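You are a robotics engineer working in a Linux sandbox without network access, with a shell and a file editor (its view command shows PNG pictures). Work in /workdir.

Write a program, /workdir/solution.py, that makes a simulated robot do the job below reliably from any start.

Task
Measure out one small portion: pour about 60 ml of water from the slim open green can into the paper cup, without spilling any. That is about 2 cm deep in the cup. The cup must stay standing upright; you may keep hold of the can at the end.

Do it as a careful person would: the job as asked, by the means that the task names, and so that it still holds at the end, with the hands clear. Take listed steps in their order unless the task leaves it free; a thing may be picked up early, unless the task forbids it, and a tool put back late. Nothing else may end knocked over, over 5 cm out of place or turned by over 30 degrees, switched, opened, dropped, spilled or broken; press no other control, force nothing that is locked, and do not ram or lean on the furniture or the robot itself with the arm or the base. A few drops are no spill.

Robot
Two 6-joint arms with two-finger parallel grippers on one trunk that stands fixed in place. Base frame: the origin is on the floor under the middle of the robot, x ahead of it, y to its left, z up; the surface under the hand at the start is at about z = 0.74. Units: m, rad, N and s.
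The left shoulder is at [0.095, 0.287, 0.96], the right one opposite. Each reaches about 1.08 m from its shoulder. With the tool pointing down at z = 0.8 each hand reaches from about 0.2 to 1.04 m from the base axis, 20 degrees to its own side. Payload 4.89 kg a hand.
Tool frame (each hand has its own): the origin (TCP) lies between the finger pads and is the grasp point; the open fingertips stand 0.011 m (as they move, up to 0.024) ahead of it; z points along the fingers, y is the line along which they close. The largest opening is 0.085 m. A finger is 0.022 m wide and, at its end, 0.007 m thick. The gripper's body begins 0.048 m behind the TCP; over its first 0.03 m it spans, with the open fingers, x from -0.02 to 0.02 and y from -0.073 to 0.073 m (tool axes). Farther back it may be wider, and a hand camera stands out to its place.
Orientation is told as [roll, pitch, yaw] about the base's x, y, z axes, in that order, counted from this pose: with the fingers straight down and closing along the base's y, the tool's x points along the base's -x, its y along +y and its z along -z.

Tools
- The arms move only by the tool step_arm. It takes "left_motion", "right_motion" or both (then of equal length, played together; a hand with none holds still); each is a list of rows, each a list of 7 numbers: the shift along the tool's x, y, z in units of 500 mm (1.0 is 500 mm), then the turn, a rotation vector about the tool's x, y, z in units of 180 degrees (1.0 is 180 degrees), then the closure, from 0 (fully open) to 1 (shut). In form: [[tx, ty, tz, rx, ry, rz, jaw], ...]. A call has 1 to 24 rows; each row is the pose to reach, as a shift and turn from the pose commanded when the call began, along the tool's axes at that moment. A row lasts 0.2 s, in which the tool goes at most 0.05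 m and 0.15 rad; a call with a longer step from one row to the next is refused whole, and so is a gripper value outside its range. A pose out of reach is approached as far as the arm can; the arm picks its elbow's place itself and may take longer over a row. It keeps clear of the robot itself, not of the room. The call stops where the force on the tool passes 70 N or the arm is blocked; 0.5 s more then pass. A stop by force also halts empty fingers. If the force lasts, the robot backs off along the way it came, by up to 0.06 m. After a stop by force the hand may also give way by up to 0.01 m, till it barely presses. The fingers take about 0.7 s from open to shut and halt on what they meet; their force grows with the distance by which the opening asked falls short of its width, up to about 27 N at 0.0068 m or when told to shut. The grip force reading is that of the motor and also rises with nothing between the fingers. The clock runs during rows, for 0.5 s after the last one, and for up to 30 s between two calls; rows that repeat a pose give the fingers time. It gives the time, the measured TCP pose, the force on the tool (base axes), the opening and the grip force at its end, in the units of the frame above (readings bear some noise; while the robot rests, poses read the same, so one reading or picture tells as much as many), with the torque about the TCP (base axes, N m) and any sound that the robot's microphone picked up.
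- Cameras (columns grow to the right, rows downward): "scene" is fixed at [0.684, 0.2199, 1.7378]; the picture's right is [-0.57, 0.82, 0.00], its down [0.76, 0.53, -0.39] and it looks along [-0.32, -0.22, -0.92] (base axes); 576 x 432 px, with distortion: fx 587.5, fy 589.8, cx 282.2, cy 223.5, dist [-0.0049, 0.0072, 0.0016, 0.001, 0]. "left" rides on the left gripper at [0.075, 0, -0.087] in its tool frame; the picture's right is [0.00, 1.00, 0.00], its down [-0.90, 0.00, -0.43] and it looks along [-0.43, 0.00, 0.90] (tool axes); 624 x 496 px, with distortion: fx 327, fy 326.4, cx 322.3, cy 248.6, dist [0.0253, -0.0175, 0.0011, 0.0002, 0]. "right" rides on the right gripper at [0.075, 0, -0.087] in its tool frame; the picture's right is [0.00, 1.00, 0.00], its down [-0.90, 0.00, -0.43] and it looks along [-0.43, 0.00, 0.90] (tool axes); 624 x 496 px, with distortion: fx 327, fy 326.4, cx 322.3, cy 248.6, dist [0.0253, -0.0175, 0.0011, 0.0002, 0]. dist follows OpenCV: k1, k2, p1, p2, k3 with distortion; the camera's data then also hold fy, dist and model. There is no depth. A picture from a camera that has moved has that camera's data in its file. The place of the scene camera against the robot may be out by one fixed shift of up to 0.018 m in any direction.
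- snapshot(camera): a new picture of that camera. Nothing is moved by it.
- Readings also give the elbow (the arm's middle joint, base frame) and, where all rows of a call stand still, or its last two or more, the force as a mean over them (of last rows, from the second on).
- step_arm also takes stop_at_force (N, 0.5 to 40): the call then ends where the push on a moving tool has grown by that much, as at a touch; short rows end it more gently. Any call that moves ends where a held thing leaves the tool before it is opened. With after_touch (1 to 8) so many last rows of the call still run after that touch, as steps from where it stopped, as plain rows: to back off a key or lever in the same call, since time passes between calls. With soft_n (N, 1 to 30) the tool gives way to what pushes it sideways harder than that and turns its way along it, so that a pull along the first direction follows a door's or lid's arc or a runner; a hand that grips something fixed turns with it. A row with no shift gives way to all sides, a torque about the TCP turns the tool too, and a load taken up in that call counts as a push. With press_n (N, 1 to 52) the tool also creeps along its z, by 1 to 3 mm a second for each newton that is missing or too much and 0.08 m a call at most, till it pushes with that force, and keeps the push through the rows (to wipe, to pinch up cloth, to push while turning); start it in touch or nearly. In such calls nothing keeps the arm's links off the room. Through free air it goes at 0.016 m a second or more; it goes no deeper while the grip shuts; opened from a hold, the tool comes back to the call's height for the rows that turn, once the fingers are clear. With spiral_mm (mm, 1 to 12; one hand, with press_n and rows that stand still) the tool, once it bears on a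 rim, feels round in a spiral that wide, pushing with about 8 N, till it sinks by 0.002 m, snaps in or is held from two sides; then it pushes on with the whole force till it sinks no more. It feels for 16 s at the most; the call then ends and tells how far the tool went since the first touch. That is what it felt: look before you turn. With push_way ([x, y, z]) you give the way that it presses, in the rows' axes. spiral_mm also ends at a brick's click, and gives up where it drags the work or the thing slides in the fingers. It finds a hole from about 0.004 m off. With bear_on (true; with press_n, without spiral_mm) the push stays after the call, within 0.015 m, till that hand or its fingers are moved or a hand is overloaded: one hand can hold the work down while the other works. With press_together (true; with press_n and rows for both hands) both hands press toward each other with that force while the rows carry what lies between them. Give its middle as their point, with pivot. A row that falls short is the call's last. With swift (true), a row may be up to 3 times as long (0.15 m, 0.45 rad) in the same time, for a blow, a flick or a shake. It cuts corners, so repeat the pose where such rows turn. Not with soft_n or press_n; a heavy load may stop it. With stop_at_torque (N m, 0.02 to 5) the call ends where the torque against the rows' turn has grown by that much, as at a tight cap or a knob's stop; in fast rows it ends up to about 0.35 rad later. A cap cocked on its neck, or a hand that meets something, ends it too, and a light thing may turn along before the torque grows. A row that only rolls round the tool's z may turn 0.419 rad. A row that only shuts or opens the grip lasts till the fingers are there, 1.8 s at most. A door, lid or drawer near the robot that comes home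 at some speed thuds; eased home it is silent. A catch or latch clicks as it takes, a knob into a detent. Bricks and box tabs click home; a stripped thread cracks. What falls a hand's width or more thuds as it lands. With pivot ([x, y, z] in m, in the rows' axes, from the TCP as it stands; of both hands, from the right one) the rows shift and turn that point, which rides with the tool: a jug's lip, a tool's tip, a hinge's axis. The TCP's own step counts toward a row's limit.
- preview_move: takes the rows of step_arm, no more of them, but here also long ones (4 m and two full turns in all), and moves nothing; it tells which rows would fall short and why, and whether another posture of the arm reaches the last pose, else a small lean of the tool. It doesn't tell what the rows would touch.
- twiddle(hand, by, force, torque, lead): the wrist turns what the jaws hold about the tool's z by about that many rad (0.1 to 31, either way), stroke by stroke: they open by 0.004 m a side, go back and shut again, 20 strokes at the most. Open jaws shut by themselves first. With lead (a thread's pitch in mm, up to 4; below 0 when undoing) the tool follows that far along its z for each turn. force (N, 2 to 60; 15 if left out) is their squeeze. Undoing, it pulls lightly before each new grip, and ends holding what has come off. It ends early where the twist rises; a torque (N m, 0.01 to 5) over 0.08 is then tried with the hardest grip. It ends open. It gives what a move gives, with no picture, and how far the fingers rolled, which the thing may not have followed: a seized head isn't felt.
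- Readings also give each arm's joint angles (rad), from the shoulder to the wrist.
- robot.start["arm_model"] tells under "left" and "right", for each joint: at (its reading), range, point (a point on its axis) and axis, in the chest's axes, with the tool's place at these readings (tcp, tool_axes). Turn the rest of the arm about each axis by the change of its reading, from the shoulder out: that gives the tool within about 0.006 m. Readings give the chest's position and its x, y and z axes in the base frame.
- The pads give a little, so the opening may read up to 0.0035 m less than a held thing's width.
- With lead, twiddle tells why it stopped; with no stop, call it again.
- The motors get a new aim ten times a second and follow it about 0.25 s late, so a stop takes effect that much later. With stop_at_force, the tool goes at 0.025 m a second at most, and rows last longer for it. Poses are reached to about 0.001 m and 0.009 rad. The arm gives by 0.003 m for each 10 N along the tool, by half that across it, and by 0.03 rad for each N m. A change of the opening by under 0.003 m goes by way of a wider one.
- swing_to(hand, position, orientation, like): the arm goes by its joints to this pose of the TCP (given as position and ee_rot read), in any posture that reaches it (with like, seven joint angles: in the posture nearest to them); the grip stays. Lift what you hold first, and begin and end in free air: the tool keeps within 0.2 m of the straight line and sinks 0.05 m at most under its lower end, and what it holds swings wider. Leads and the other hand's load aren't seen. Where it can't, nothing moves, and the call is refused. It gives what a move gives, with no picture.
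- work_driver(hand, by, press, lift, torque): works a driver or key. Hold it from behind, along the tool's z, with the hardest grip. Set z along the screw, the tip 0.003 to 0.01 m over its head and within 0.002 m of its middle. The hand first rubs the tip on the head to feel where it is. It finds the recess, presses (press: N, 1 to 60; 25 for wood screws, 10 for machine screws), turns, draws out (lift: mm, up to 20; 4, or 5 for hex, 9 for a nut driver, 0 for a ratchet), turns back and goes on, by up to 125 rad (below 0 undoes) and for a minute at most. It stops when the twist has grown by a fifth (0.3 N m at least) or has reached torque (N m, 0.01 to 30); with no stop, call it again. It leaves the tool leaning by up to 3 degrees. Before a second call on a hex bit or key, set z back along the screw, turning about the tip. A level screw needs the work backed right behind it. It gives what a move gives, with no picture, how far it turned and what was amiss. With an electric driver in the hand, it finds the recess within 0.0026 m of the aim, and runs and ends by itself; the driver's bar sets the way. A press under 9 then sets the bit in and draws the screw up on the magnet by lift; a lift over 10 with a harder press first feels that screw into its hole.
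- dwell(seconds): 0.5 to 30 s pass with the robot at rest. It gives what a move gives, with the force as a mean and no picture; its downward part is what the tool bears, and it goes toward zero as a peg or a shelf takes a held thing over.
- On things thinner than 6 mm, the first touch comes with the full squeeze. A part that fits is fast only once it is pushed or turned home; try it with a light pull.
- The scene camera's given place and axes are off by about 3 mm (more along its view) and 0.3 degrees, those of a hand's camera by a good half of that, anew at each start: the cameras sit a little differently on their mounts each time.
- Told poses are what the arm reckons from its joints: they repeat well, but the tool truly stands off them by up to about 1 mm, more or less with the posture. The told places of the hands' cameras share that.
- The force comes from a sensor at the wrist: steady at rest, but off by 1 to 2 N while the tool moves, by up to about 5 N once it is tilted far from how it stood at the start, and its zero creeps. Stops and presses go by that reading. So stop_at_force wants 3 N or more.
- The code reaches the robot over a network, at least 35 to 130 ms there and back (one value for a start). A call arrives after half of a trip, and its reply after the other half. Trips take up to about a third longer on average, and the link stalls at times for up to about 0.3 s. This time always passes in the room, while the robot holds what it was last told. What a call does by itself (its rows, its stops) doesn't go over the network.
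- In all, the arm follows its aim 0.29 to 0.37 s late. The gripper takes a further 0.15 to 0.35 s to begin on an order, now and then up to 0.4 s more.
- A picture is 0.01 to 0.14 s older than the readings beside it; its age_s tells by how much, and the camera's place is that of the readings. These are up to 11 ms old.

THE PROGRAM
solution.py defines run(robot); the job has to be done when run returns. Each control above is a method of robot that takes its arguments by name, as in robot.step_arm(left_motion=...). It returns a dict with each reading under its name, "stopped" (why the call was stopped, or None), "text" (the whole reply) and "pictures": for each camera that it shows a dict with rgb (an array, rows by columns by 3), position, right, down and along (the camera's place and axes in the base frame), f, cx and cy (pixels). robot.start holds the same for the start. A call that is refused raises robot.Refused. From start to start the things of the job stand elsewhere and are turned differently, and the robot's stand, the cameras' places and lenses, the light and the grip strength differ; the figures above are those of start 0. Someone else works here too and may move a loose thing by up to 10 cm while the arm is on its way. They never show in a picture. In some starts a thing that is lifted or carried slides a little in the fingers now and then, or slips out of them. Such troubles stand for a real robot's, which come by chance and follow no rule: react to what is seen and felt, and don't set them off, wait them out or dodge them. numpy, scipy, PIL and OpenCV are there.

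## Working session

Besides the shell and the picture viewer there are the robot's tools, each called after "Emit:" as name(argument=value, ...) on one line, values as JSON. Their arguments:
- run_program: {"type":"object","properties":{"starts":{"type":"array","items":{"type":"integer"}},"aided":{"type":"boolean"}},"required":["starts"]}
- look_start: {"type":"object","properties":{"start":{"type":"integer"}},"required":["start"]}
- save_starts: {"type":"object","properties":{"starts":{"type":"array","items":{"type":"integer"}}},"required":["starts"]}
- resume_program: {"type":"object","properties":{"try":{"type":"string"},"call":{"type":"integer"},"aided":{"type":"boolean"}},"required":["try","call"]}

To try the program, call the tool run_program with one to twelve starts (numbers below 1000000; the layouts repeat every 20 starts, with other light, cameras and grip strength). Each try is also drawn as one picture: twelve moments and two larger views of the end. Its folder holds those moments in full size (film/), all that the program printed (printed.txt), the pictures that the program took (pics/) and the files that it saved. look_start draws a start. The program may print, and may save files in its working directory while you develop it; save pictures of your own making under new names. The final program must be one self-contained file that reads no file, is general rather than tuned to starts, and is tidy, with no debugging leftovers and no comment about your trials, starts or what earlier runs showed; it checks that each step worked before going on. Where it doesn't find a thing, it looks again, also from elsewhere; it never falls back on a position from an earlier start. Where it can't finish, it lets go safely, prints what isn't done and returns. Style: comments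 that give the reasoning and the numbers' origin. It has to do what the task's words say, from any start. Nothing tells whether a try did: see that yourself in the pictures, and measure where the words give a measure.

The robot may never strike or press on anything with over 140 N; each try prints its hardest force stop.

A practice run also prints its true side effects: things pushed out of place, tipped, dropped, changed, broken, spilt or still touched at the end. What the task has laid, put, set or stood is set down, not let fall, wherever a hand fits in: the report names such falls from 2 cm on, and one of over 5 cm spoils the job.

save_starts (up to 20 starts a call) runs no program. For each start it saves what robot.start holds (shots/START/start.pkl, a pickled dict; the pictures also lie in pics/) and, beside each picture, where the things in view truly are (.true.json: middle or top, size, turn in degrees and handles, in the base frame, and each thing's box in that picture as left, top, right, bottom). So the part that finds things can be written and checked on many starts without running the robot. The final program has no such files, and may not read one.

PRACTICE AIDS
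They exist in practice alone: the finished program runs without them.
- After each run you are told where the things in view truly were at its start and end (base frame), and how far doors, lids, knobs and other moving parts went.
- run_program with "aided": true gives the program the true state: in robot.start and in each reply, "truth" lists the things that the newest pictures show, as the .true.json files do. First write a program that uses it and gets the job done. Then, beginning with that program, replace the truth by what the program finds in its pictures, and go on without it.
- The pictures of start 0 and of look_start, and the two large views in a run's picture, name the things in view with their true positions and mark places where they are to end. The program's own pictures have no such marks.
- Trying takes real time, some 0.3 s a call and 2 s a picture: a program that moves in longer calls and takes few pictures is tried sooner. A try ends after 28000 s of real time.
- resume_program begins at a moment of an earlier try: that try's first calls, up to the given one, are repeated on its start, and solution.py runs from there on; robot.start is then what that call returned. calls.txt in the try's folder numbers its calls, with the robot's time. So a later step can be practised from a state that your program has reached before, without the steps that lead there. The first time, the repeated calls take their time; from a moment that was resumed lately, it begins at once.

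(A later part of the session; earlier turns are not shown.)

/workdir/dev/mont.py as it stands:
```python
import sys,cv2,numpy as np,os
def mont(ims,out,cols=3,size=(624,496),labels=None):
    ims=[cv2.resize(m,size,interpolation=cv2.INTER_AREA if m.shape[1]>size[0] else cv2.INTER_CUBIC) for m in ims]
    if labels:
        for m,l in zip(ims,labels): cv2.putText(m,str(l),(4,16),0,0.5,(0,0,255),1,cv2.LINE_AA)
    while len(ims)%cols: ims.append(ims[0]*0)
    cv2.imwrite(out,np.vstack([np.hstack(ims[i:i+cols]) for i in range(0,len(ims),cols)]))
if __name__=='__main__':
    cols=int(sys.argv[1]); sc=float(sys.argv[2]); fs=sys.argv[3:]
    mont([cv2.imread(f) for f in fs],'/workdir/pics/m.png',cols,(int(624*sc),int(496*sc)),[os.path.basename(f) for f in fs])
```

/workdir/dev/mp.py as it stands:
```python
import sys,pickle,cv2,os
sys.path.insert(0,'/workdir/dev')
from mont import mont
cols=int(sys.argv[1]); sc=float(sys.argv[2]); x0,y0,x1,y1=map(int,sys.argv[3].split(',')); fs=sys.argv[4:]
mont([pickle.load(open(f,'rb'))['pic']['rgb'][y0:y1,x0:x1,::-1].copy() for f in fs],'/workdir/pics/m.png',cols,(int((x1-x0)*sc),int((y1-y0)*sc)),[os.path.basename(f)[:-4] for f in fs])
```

```bash
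cd /workdir; ls; ls dev runs; cat dev/p1_head.py dev/p2_see.py
```

```text
dev
pics
runs
shots
solution.py
start0
survey.py
dev:
an1.py
an2.py
an3.py
an4.py
an5.py
an6.py
base.py
cam.py
kin.py
mont.py
mp.py
p1_head.py
p2_see.py
slip.py
t_fine.py
t_hand.py
t_level.py
t_rough.py

runs:
002_start0
003_start0
004_start0
004_start1
004_start13
004_start7
005_start1
005_start14
006_start1
006_start10
006_start11
006_start12
006_start15
006_start2
006_start3
006_start4
006_start5
006_start6
006_start8
006_start9
"""Pour about 60 ml of water from the slim green can into the paper cup.

The right hand takes the can from the side and rolls it over the cup in small steps.
The left camera looks into the cup and reads the depth off the far wall; the right
wrist weighs the can as a second measure. The right camera watches for the can sliding.
Lengths are in metres, angles in radians and volumes in millilitres.
"""
import functools
import itertools

import cv2
import numpy as np
from scipy import ndimage
from scipy.spatial.transform import Rotation

DEG = np.pi / 180
UP = np.array([0.0, 0.0, 1.0])

# From the description of the robot.
DESK = 0.74
TOOL_DOWN = np.diag([-1.0, 1.0, -1.0])      # tool axes at roll = pitch = yaw = 0
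CAMERA = np.array([0.075, 0.0, -0.087])     # hand camera in the tool frame
OPENING = 0.085

# The can, measured in rectified pictures. Heights count from its foot.
CAN_HEIGHT, CAN_RADIUS, LID_RADIUS = 0.155, 0.028, 0.0265
DARK_BAND_TOP, PAINT_TOP, GREEN_RING = 0.038, 0.1355, 0.1465
HOLE_OFFSET = 0.0145                        # middle of the lid to middle of the hole

# The cup, measured likewise: a cone with a raised floor and an orange sleeve.
CUP_HEIGHT, RIM_RADIUS, MOUTH_RADIUS = 0.111, 0.045, 0.0425
FLOOR_HEIGHT, FLOOR_RADIUS = 0.006, 0.029
FLARE = (MOUTH_RADIUS - FLOOR_RADIUS) / (CUP_HEIGHT - FLOOR_HEIGHT)


# ---------------------------------------------------------------- geometry

def turn(vector):
    return Rotation.from_rotvec(vector).as_matrix()


def level(azimuth):
    """Horizontal unit vectors."""
    return np.stack([np.cos(azimuth), np.sin(azimuth), np.zeros_like(azimuth)], -1)


def azimuth_of(vector):
    return np.arctan2(vector[1], vector[0])


def unit(vectors):
    return vectors / (np.linalg.norm(vectors, axis=-1, keepdims=True) + 1e-12)


def wrap(angle):
    return (angle + np.pi) % (2 * np.pi) - np.pi


def on_desk(xy):
    xy = np.asarray(xy, float)[..., :2]
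    return np.concatenate([xy, np.full_like(xy[..., :1], DESK)], -1)


def grid(middle, reach, step):
    axes = [m + s * np.arange(-round(r / s), round(r / s) + 1)
            for m, r, s in np.broadcast(middle, reach, step)]
    return np.stack(np.meshgrid(*axes, indexing="ij"), -1).reshape(-1, len(axes))


def peaks(points, scores, count, apart):
    """The best-scoring points that lie at least `apart` from each other."""
    scores, found = scores.copy(), []
    while len(found) < count and np.isfinite(scores.max()):
        found.append(points[scores.argmax()])
        scores[np.linalg.norm(points - found[-1], axis=1) < apart] = -np.inf
    return found


def in_batches(score, points, blur):
    return np.concatenate([score(points[i:i + 2000], blur) for i in range(0, len(points), 2000)])


def best_fit(score, middle, reach, step, count=3):
    """Maximise score(candidates, blur): on a grid with blurred pictures, then sharply
    uphill from the grid's best peaks. Gives the best candidate and its score."""
    step = np.broadcast_to(step, np.shape(middle))
    points = grid(middle, reach, step)
    fits = []
    for point in peaks(points / step, in_batches(score, points, 2.0), count, 2.5):
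        point = point * step
        for finer in (step / 2, step / 4, step / 10):
            for _ in range(6):
                near = grid(point, 2 * finer, finer)
                scores = score(near, 0.0)
                if scores.max() <= scores[len(near) // 2]:
                    break
                point = near[scores.argmax()]
        fits.append((point, float(scores.max())))
    return max(fits, key=lambda fit: fit[1])


# ---------------------------------------------------------------- pictures

class View:
    """One picture, with maps of edges and colours that can be read at points in space."""

    def __init__(self, picture):
        self.picture = picture
        self.eye = np.array(picture["position"], float)
        self.axes = np.array([picture[k] for k in ("right", "down", "along")], float).T
        # In logarithms, brightness and colour cast are offsets; the 12 tames dark grain.
        self.log = np.log(np.asarray(picture["rgb"], np.float32) + 12)
        soft = cv2.GaussianBlur(self.log, (0, 0), 0.8)
        # The brighter half of every view is mostly the pale desk: it serves as white.
        light = soft.mean(-1)
        soft = soft - np.median(soft[light >= np.median(light)], axis=0)
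        red, green, blue = cv2.split(soft)
        dx, dy = (cv2.Sobel(soft, cv2.CV_32F, *way, scale=1 / 8) for way in ((1, 0), (0, 1)))
        xx, yy, xy = (dx * dx).mean(-1), (dy * dy).mean(-1), (dx * dy).mean(-1)
        # Edge direction as a doubled angle. Its strength levels off from 2 % a pixel on,
        # so that a white rim on a pale desk counts nearly as much as a black keyboard.
        size = np.sqrt(xx + yy) + 1e-6
        self.maps = {"edge": np.dstack([xx - yy, 2 * xy]) / (size * (size + 0.02))[..., None],
                     "light": soft.mean(-1), "green": green - np.maximum(red, blue),
                     "not red": green - red, "orange": red - blue}

    def project(self, points):
        local = (points - self.eye) @ self.axes
        depth = np.maximum(local[..., 2], 1e-3)
        x, y = local[..., 0] / depth, local[..., 1] / depth
        k1, k2, p1, p2, k3 = self.picture.get("dist", [0] * 5)
        r2 = np.minimum(x * x + y * y, 2.0)     # the lens model holds only inside the picture
        radial = 1 + r2 * (k1 + r2 * (k2 + r2 * k3))
        u = x * radial + 2 * p1 * x * y + p2 * (r2 + 2 * x * x)
        v = y * radial + p1 * (r2 + 2 * y * y) + 2 * p2 * x * y
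        f = self.picture["f"]
        return np.stack([f * u + self.picture["cx"],
                         self.picture.get("fy", f) * v + self.picture["cy"]], -1)

    @staticmethod
    def pick(image, pixels):
        """Values of an image at pixels (..., n, 2); zero outside of it."""
        rows = pixels.reshape(-1, pixels.shape[-2], 2).astype(np.float32)
        values = cv2.remap(image, rows, None, cv2.INTER_LINEAR)
        return values.reshape(pixels.shape[:-1] + image.shape[2:])

    def layer(self, name, blur):
        if blur and (name, blur) not in self.maps:
            self.maps[name, blur] = cv2.GaussianBlur(self.maps[name], (0, 0), blur)
        return self.maps[name, blur] if blur else self.maps[name]

    def read(self, name, points, blur=0.0):
        return self.pick(self.layer(name, blur), self.project(points))

    def edge(self, curves, blur):
        """How well edges follow each curve (..., n, 3): 1 along it, -1 across it."""
        pixels = self.project(curves)
        x, y = np.moveaxis(unit(np.gradient(pixels, axis=-2)), -1, 0)
        field = self.pick(self.layer("edge", blur), pixels)
        return -(field[..., 0] * (x * x - y * y) + field[..., 1] * 2 * x * y).mean(-1)


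class Round:
    """Candidate poses of a round thing, for tracing curves on it as a camera sees it."""

    NEAR = np.linspace(-65, 65, 14) * DEG       # angle 0 faces the camera
    FULL = np.linspace(-180, 180, 48, endpoint=False) * DEG

    def __init__(self, view, feet, axes=UP):
        self.feet, self.axes = feet[:, None], np.broadcast_to(axes, feet.shape)[:, None]
        across = np.cross(self.axes, view.eye - self.feet)
        self.distance = np.linalg.norm(across, axis=-1)
        self.across = unit(across)
        self.facing = np.cross(self.across, self.axes)

    def curve(self, height, radius, angle):
        height, radius, angle = (np.asarray(a)[..., None] for a in (height, radius, angle))
        return (self.feet + height * self.axes
                + radius * (np.cos(angle) * self.facing + np.sin(angle) * self.across))

    def outline(self, heights, radius):
        angle = np.arccos(np.minimum(radius / (self.distance + 1e-9), 1))
        return [self.curve(heights, radius, side * angle) for side in (-1, 1)]


def share(values, full):
    """Mean of values, each counted from -1 to 1, so that no single glint decides."""
    return np.clip(values / full, -1, 1).mean(-1)


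def can_score(view, feet, blur, axes=UP, close=False):
    """Likeness to the can, up to about 1. From close by, the hand hides its lower half."""
    can = Round(view, feet, axes)

    def hue(height):
        return view.read("not red", can.curve(height, CAN_RADIUS, can.NEAR), blur)

    heights = np.linspace(0.095 if close else 0.02, 0.135, 14)
    sides = np.mean([view.edge(side, blur) for side in can.outline(heights, CAN_RADIUS)], 0)
    rim = view.edge(can.curve(CAN_HEIGHT, LID_RADIUS, can.FULL), blur)
    paint_ends = share(hue(PAINT_TOP - 0.0015) - hue(PAINT_TOP + 0.0015), 0.12)
    if close:
        ring = hue(GREEN_RING) - np.maximum(hue(GREEN_RING - 0.003), hue(GREEN_RING + 0.003))
        return (2 * rim + sides + paint_ends + share(ring, 0.12)) / 5
    body = can.curve(heights, CAN_RADIUS, np.resize([-0.6, 0.0, 0.6], len(heights)))
    paint = share(view.read("green", body, blur) - 0.03, 0.06)
    band = view.edge(can.curve(DARK_BAND_TOP, CAN_RADIUS, can.NEAR), blur)
    return (2 * rim + sides + paint_ends + band + 2 * paint) / 7


def cup_score(view, feet, blur, close=False):
    """Likeness to the cup seen from above: a round rim, pale inside, darker deep down."""
    cup = Round(view, feet)

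    def light(radius, angles):
        return view.read("light", cup.curve(CUP_HEIGHT, radius, angles))

    rim = view.edge(cup.curve(CUP_HEIGHT, RIM_RADIUS, cup.FULL), blur)
    if close:
        # The rolled rim then shows two edges 3 mm apart; the white ridge between them on
        # the near side tells which is which.
        ridge = light(0.044, cup.NEAR) - np.maximum(light(0.041, cup.NEAR), light(0.047, cup.NEAR))
        rim = (3 * rim + share(ridge, 0.3)) / 4
    inside = light(MOUTH_RADIUS, cup.FULL)
    deep = view.read("light", cup.curve(0.02, FLOOR_RADIUS, np.pi + cup.NEAR))
    shade = share(np.median(inside, axis=-1, keepdims=True) - deep, 0.25)
    return (4 * rim + shade + share(inside + 0.5, 0.3)) / 6


def sleeve_score(view, foot):
    """Share of the cup's near side on which its orange sleeve shows."""
    cup = Round(view, foot[None])
    heights = np.linspace(0.02, 0.09, 20)
    lines = [view.read("orange", cup.curve(heights, 0.031 + FLARE * heights, angle)).max()
             for angle in cup.NEAR / 2]
    return float(np.mean(np.array(lines) > 0.25))


def likely_places(views, score, count=3):
    """The best matches within the arms' reach, over all of these views, best first."""
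    points = on_desk(grid([0.55, 0.0], [0.42, 0.6], 0.005))
    found = []
    for view in views:
        pixels = view.project(points + 0.1 * UP)
        seen = points[np.all((pixels > 0) & (pixels < view.log.shape[1::-1]), axis=1)]
        if not len(seen):
            continue
        rough = in_batches(functools.partial(score, view), seen, 1.5)
        found += [fit_standing(view, score, peak, 0.005) for peak in peaks(seen, rough, 5, 0.04)]
    if not found:
        return []
    return peaks(np.array([f[0] for f in found]), np.array([f[1] for f in found]), count, 0.06)


def fit_standing(view, score, near, reach, **options):
    """Foot and score of an upright thing within `reach` of a place."""
    xy, value = best_fit(lambda points, blur: score(view, on_desk(points), blur, **options),
                         near[:2], reach, 0.0025)
    return on_desk(xy), value


def hole_darkness(view, foot):
    """For each whole degree of azimuth, the share of black in a hole-sized patch of the lid."""
    patch = grid([0.0, 0.0, 0.0], [0.009, 0.009, 0.0], 0.001)
    patch = patch[np.linalg.norm(patch, axis=1) < 0.009]
    lid = foot + (CAN_HEIGHT - 0.004) * UP      # the lid lies 4 mm under the rim
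    light = view.read("light", lid + HOLE_OFFSET * level(np.arange(360) * DEG)[:, None] + patch)
    darkest, metal = np.percentile(light, [3, 60])
    black = light < min(darkest + 0.25 * (metal - darkest), metal - 0.25)
    return ndimage.gaussian_filter1d(black.mean(-1), 10, mode="wrap")


# ---------------------------------------------------------------- water in the cup

DEPTHS = np.arange(-0.008, 0.046, 0.00025)


def volume_at(depth):
    radius = FLOOR_RADIUS + FLARE * depth
    return 1e6 * np.pi * depth * (FLOOR_RADIUS ** 2 + FLOOR_RADIUS * radius + radius ** 2) / 3


def far_wall(view, foot):
    """The inside of the cup's far wall, unrolled: DEPTHS by azimuth by log colour."""
    cup = Round(view, np.tile(foot, (len(DEPTHS), 1)))
    wall = cup.curve(FLOOR_HEIGHT + DEPTHS[:, None], FLOOR_RADIUS + FLARE * DEPTHS[:, None],
                     np.pi + np.arange(-50, 51) * DEG)
    return view.pick(view.log, view.project(wall))


def floor_line(wall):
    """Where the empty cup's floor meets its wall: the true zero of DEPTHS."""
    slope = np.abs(ndimage.gaussian_filter(wall.mean(-1), (2, 3), order=(1, 0))).mean(1)
    return DEPTHS[np.argmax(slope * (np.abs(DEPTHS) < 0.004))]


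def water_line(wall, dry_wall):
    """Depth and size of the sharpest step in tint: water makes the wall bluer. The median
    along the wall ignores drops, and the step ignores changes of exposure."""
    change = wall - dry_wall
    tint = np.median(change[..., 2] - change[..., 0], axis=1)
    width = 6                                   # rows; 1.5 mm of depth is about one pixel
    step = -ndimage.gaussian_filter1d(tint, width, order=1) * width * np.sqrt(2 * np.pi)
    return DEPTHS[step.argmax()], step.max()
```

```bash
cd /workdir; cat solution.py; cat dev/t_hand.py; cat dev/t_level.py; cat dev/slip.py
```

```text
import numpy as np, pickle, cv2
from scipy.spatial.transform import Rotation as Rot
np.set_printoptions(precision=4,suppress=True,linewidth=160)
DOWN=np.diag([-1.,1.,-1.])
def rot(v): return Rot.from_rotvec(v).as_matrix()
def side(yaw,pitch=0):
    z=np.array([np.cos(yaw)*np.cos(pitch),np.sin(yaw)*np.cos(pitch),-np.sin(pitch)])
    y=np.array([np.sin(yaw),-np.cos(yaw),0]); return np.c_[np.cross(y,z),y,z]
class B:
    def __init__(s,robot):
        s.r=robot; s.s=dict(robot.start); s.jaw={h:(0. if robot.start[h+'_grip_width']>0.08 else 1.) for h in ('left','right')}; s.n=0; s.T={}; s.log=[]; s.tag='start'
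        s.up(robot.start)
    def up(s,o):
        s.s.update(o)
        t=o.get('truth')
        if t:
            if isinstance(t,dict): t=t.get('things',[])
            for x in t: s.T[x['name']]=x
        s.log.append((s.tag,{k:v for k,v in s.s.items() if k not in('pictures','text','truth','arm_model')},{k:s.T.get(k) for k in ('open slim can','paper cup')})); pickle.dump(s.log,open('log.dat','wb'))
        if o.get('stopped'): print('STOP',o['stopped'])
        return o
    def pose(s,h): return np.array(s.s[h+'_position']),Rot.from_euler('xyz',s.s[h+'_ee_rot']).as_matrix()@DOWN
    def path(s,h,poses,**k):
        for i in range(0,len(poses),24):
            p0,R0=s.pose(h)
            rows=[[*(R0.T@(p-p0)/.5),*(Rot.from_matrix(R0.T@R).as_rotvec()/np.pi),s.jaw[h]] for p,R in poses[i:i+24]]
            o=s.up(s.r.step_arm(**{h+'_motion':[[float(x) for x in r] for r in rows]},**k))
        return o
    def move(s,h,p,R=None,v=.04,w=.12,**k):
        p0,R0=s.pose(h); p=np.array(p,float)
        if R is None: R=R0
        rv=Rot.from_matrix(R@R0.T).as_rotvec()
        n=int(max(1,np.ceil(max(np.linalg.norm(p-p0)/v,np.linalg.norm(rv)/w))))
        return s.path(h,[(p0+(p-p0)*t,rot(rv*t)@R0) for t in np.arange(1,n+1)/n],**k)
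    def preview(s,h,poses):
        p0,R0=s.pose(h)
        rows=[[*(R0.T@(p-p0)/.5),*(Rot.from_matrix(R0.T@R).as_rotvec()/np.pi),s.jaw[h]] for p,R in poses]
        return s.r.preview_move(**{h+'_motion':[[float(x) for x in r] for r in rows]})
    def swing(s,h,p,R,like=None):
        k={} if like is None else {'like':like}
        return s.up(s.r.swing_to(hand=h,position=[float(x) for x in p],orientation=[float(x) for x in Rot.from_matrix(R@DOWN).as_euler('xyz')],**k))
    def snap(s,c,name):
        o=s.up(s.r.snapshot(camera=c)); pic=o['pictures'][c]
        pickle.dump({'pic':pic,'state':{k:v for k,v in s.s.items() if k!='pictures'},'T':s.T},open(f'{s.n:03d}_{name}_{c}.pkl','wb')); s.n+=1
        return pic
    def dwell(s,t,h='right',tag=''):
        o=s.up(s.r.dwell(seconds=t)); print(tag,'t',o['time'],'Fm',o[h+'_mean force'],'F',o[h+'_wrist_force'],'M',o[h+'_wrist_torque'],o[h+'_grip_width'],o[h+'_grip_force']); return o
CAM=np.array([.075,0,-.087])

Z=np.array([0,0,1.])
def hor(a): return np.array([np.cos(a),np.sin(a),0])
def watch(cup,az,spin):
    lean=np.radians(24); off=np.radians(5.5)
    ray=-hor(az)*np.sin(lean)-Z*np.cos(lean)
    R=rot(ray*spin)@rot(Z*(az+np.pi))@rot([0,off-lean,0])@DOWN
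    low=min((R@(np.array([0,y,z])-CAM))[2] for y,z in ((-.05,.011),(.05,.011)))
    aim=np.array([cup[0],cup[1],.796])
    cam=aim-ray*(.98-low-aim[2])/np.cos(lean)
    return cam-R@CAM,R
def run(robot):
    b=B(robot)
    C=lambda:np.array(b.T['open slim can']['centre'])*[1,1,0]
    U=lambda:np.array(b.T['paper cup']['centre'])*[1,1,0]
    yaw=np.radians(37); f=hor(yaw); u=np.cross(Z,f)
    b.tag='park'; b.move('left',[.45,.40,1.15],DOWN)
    b.tag='swing'; R1=side(np.radians(30),np.radians(35))
    b.swing('right',C()+Z*1.12-hor(np.radians(30))*.11-R1@CAM,R1,[.25,.3,0,1.7,1.1,-1.2,0]); b.snap('right','lid1'); b.snap('scene','lid1')
    b.tag='watch'
    cands=sorted([(abs(d)+abs(s)*.4,d,s) for d in range(-90,91,30) for s in range(-135,181,45)])
    for _,d,s in cands:
        p,Rw=watch(U(),np.radians(127+d),np.radians(s))
        o=b.preview('left',[(p+Z*.05,Rw),(p,Rw)])
        if 'short' not in o['text'] or 'no row' in o['text'].lower(): break
    print('watch',d,s)
    b.move('left',p+Z*.05,Rw); b.move('left',p,Rw); b.snap('left','cup')
    b.tag='lid2'; R2=side(yaw,np.radians(15))
    b.move('right',C()+Z*1.05-f*.15-R2@CAM,R2); b.snap('right','lid2')
    R=side(yaw,np.radians(5)); g=C()+Z*.82
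    b.tag='pre'; b.move('right',g-f*.09+Z*.12,R); b.move('right',g-f*.09,R); b.snap('right','pre')
    g=C()+Z*.82; b.move('right',g-f*.09,R)
    b.tag='in'; b.move('right',g+f*.003,R,v=.02); b.snap('right','in')
    b.tag='grip'; b.jaw['right']=1-.049/.085
    b.move('right',g+f*.003,R); b.snap('right','grip')
    b.tag='lift2'; b.move('right',g+f*.003+[0,0,.055],R,v=.005); b.snap('right','lift2')
    b.snap('left','cup2'); rim=U()+Z*.852
    for y2 in np.radians(np.arange(37,90,3)):
        f=hor(y2); u=np.cross(Z,f)
        if (rim-u*.09-f*.2)[0]>.22: break
    R=side(y2,np.radians(5)); lipT=R.T@(Z*.075+u*.027)
    def pp(deg,back=0):
        th=np.radians(deg); Rt=rot(-f*th)@R
        t2=np.clip(th,np.radians(45),np.radians(85))
        lip=rim-u*(.012+back)+Z*(.03/np.tan(t2)+.014/np.sin(t2))
        return lip-Rt@lipT,Rt
    b.tag='carry'; b.move('right',rim*[1,1,0]-u*.19+Z*.875,R,v=.02); b.snap('right','carry')
    b.tag='tilt'; b.move('right',*pp(60,.09),v=.015,w=.06); b.snap('right','tilt'); b.snap('left','tilt')
    rim=U()+Z*.852
    b.tag='over'; b.move('right',*pp(60),v=.015,w=.06); b.snap('right','60'); b.snap('left','60')
    last=60
    for d in [70,76,79,80,81,82,83,84,85]:
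        b.tag=str(d)
        b.path('right',[pp(x) for x in np.linspace(last,d,5)[1:]]); last=d
        b.up(robot.dwell(seconds=3))
        if d>=76: b.snap('left',str(d))
        if d in (76,81,85): b.snap('right',str(d))
    b.tag='back'; b.path('right',[pp(x) for x in np.linspace(last,60,8)[1:]])
    b.move('right',*pp(60,.09),v=.015,w=.06)
    b.move('right',rim*[1,1,0]-u*.19+Z*.875,R,v=.02)
    b.snap('left','end');b.snap('right','end')
exec(open('p1_head.py').read()+open('p2_see.py').read())
import pickle,json,time,sys,glob
def pose(d): s=d['state']; return np.array(s['right_position']),Rotation.from_euler('xyz',s['right_ee_rot']).as_matrix()@TOOL_DOWN
for r in sorted(glob.glob('../runs/00[56]_*')):
    out=r[8:].ljust(11); t0=time.time()
    for k in ('grip','lift2','carry','tilt','81','end'):
        d=pickle.load(open(glob.glob(f'{r}/*_{k}_right.pkl')[0],'rb')); v=View(d['pic']); p,R=pose(d)
        def placed(x):
            top=x[:,:3]; ax=unit(top-np.stack([0*x[:,0],x[:,1],x[:,3]],-1)); return p+(top-CAN_HEIGHT*ax)@R.T, ax@R.T
        def sc(x,blur):
            f,a=placed(x); return can_score(v,f,blur,a,True)-.03*(x[:,3]/.01)**2
        x,s=best_fit(sc,[.06,0,-.005,0],[.025,.002,.02,0],[.001,.002,.002,.006],6)
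        f,a=placed(x[None]); e=R.T@(f[0]+a[0]*.0775-d['T']['open slim can']['centre'])*1e3
        out+=' | %2.0f %3.0f %2.0f e %2.0f %2.0f %.2f'%(*(x[[0,2,3]]*1e3),e[0],e[2],s)
    print(out,'%.1f'%((time.time()-t0)/6))
exec(open('p1_head.py').read()+open('p2_see.py').read())
import pickle,json,time,sys,glob
def L(r,k): return pickle.load(open(glob.glob(f'{r}/*_{k}.pkl')[0],'rb'))
for r in sorted(glob.glob('../runs/00[56]_*'))[1:]:
    d=L(r,'cup_left'); v=View(d['pic']); p,s=fit_standing(v,cup_score,on_desk(d['T']['paper cup']['centre']),.01,close=True)
    dry=far_wall(v,p); out=r[8:].ljust(11)+' floor %4.1f %4.1f |'%(floor_line(dry)*1e3,floor_line(far_wall(View(L(r,'60_left')['pic']),p))*1e3)
    for k in ('60','76','79','80','81','82','83','84','85','end'):
        h,s=water_line(far_wall(View(L(r,k+'_left')['pic']),p),dry); out+=' %4.1f/%02.0f'%(h*1e3,s*100)
    print(out)
import sys,pickle,numpy as np
from scipy.spatial.transform import Rotation as Rot
np.set_printoptions(precision=0,suppress=True,linewidth=170)
for d in sys.argv[1:]:
    L=pickle.load(open(d+'/log.dat','rb')); print(d); last=None; lc=None; held=False
    for i,(tag,s,T) in enumerate(L):
        c=T['open slim can'];u=T['paper cup']; held|=tag=='grip'
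        R=Rot.from_euler('xyz',s['right_ee_rot']).as_matrix()@np.diag([-1,1,-1])
        v=R.T@(np.array(c['centre'])-s['right_position'])*1e3 if held else np.array(c['centre'])*1e3
        if last is None or np.abs(v-last).max()>2.5 or np.abs(np.array(u['centre'])-lc).max()>.002 or i==len(L)-1:
            print('  ',i,tag,s['time'],v,'tilt',c['tilt'],'yaw',c['yaw'],'w',s['right_grip_width'],s['right_grip_force'],*(['cup',u['centre'][:2]] if lc is None or np.abs(np.array(u['centre'])-lc).max()>.002 else [])); last=v; lc=u['centre']
```

```bash
cd /workdir; ls runs/006_start9 runs/006_start9/film; cat runs/006_start9/calls.txt | head -90; cd dev; python3 slip.py ../runs/006_start{1,2,4,9,12} ../runs/004_start{0,1,7,13} 2>&1 | head -70
```

```text
runs/006_start9:
000_lid1_right.pkl
001_lid1_scene.pkl
002_cup_left.pkl
003_lid2_right.pkl
004_pre_right.pkl
005_in_right.pkl
006_grip_right.pkl
007_lift2_right.pkl
008_cup2_left.pkl
009_carry_right.pkl
010_tilt_right.pkl
011_tilt_left.pkl
012_60_right.pkl
013_60_left.pkl
014_76_left.pkl
015_76_right.pkl
016_79_left.pkl
017_80_left.pkl
018_81_left.pkl
019_81_right.pkl
020_82_left.pkl
021_83_left.pkl
022_84_left.pkl
023_85_left.pkl
024_85_right.pkl
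025_end_left.pkl
026_end_right.pkl
calls.txt
film
film.png
log.dat
pics
printed.txt
solution.py

runs/006_start9/film:
00_0s.png
01_6s.png
02_12s.png
03_25s.png
04_31s.png
05_42s.png
06_47s.png
07_57s.png
08_63s.png
09_73s.png
10_78s.png
11_85s.png
1 2.1 s step_arm
2 6.2 s swing_to
3 6.2 s snapshot
4 6.3 s snapshot
5 6.4 s preview_move
6 9.3 s step_arm
7 10.4 s step_arm
8 10.5 s snapshot
9 12.0 s step_arm
10 12.1 s snapshot
11 13.2 s step_arm
12 14.5 s step_arm
13 14.5 s snapshot
14 15.4 s step_arm
15 17.1 s step_arm
16 17.2 s snapshot
17 18.8 s step_arm
18 18.8 s snapshot
19 21.8 s step_arm
20 21.8 s snapshot
21 21.9 s snapshot
22 24.8 s step_arm
23 24.9 s snapshot
24 29.2 s step_arm
25 29.3 s snapshot
26 29.4 s snapshot
27 31.5 s step_arm
28 31.6 s snapshot
29 31.6 s snapshot
30 33.1 s step_arm
31 36.7 s dwell
32 38.2 s step_arm
33 41.8 s dwell
34 41.9 s snapshot
35 42.0 s snapshot
36 43.5 s step_arm
37 47.0 s dwell
38 47.1 s snapshot
39 48.6 s step_arm
40 52.2 s dwell
41 52.3 s snapshot
42 53.8 s step_arm
43 57.4 s dwell
44 57.4 s snapshot
45 57.5 s snapshot
46 59.0 s step_arm
47 62.6 s dwell
48 62.7 s snapshot
49 64.2 s step_arm
50 67.8 s dwell
51 67.8 s snapshot
52 69.3 s step_arm
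53 72.9 s dwell
54 73.0 s snapshot
55 74.5 s step_arm
56 78.0 s dwell
57 78.1 s snapshot
58 78.2 s snapshot
59 80.3 s step_arm
60 82.4 s step_arm
61 84.9 s step_arm
62 85.0 s snapshot
63 85.1 s snapshot
../runs/006_start1
   0 start 0.0 [664. -80. 817.] tilt 0 yaw -143.0 w 0.0851 0.1 cup [0.437, 0.236]
   16 grip 17.8 [-3. -1. -3.] tilt 0 yaw -143.0 w 0.0529 12.8
   21 carry 23.9 [-8. -1. -4.] tilt 3 yaw -143.0 w 0.0529 12.3
   62 back 83.7 [-8. -1. -4.] tilt 3 yaw -143.0 w 0.0529 12.1
../runs/006_start2
   0 start 0.0 [714. -29. 817.] tilt 0 yaw -143.0 w 0.0851 0.1 cup [0.493, 0.14]
   16 grip 17.9 [-2. -0. -4.] tilt 0 yaw -142.0 w 0.0529 13.6
   18 lift2 21.1 [-22.  -0.   5.] tilt 0 yaw -144.0 w 0.0524 18.3
   59 back 80.3 [-25.  -0.   3.] tilt 60 yaw -142.0 w 0.0524 16.8
   62 back 82.8 [-24.   0.   3.] tilt 1 yaw -143.0 w 0.0524 17.3
../runs/006_start4
   0 start 0.0 [664. -30. 817.] tilt 0 yaw -143.0 w 0.0852 0.0 cup [0.325, 0.07]
   16 grip 18.4 [-4. -0. -2.] tilt 0 yaw -143.0 w 0.0528 11.9
   23 tilt 29.0 [-8.  0. -4.] tilt 60 yaw -138.0 w 0.0528 13.5
   62 back 84.6 [-8.  0. -4.] tilt 2 yaw -140.0 w 0.0528 12.7
../runs/006_start9
   0 start 0.0 [714. -80. 817.] tilt 0 yaw -143.0 w 0.0852 0.0 cup [0.41, -0.011]
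   16 grip 18.8 [-3.  1. -3.] tilt 0 yaw -144.0 w 0.0532 8.7
   23 tilt 29.2 [-9.  0. -3.] tilt 59 yaw -141.0 w 0.0528 7.8
   26 over 31.5 [-13.  -1.  -3.] tilt 59 yaw -140.0 w 0.0528 7.9
   59 back 82.4 [-18.   0.  -5.] tilt 60 yaw -139.0 w 0.0528 7.3
   62 back 84.9 [-17.   1.  -5.] tilt 5 yaw -143.0 w 0.0528 7.4
../runs/006_start12
   0 start 0.0 [664. -30. 817.] tilt 0 yaw -143.0 w 0.0851 0.0 cup [0.402, 0.25]
   16 grip 17.0 [-3. -0. -2.] tilt 0 yaw -143.0 w 0.0532 11.4
   18 lift2 20.1 [-20.  -0.   3.] tilt 0 yaw -144.0 w 0.0529 10.5
   62 back 81.0 [-20.   0.   3.] tilt 0 yaw -143.0 w 0.0529 10.5
../runs/004_start0
Traceback (most recent call last):
  File "/workdir/dev/slip.py", line 6, in <module>
    for i,(tag,s,T) in enumerate(L):
          ^^^^^^^^^
ValueError: too many values to unpack (expected 3)
```

```bash
cd /workdir/dev; python3 mp.py 3 0.8 0,0,624,496 ../runs/006_start3/*_lid1_right.pkl ../runs/006_start3/*_lid2_right.pkl ../runs/006_start3/*_pre_right.pkl ../runs/006_start3/*_lift2_right.pkl ../runs/006_start3/*_81_right.pkl ../runs/006_start3/*_85_left.pkl
```

```text
(no output)
```

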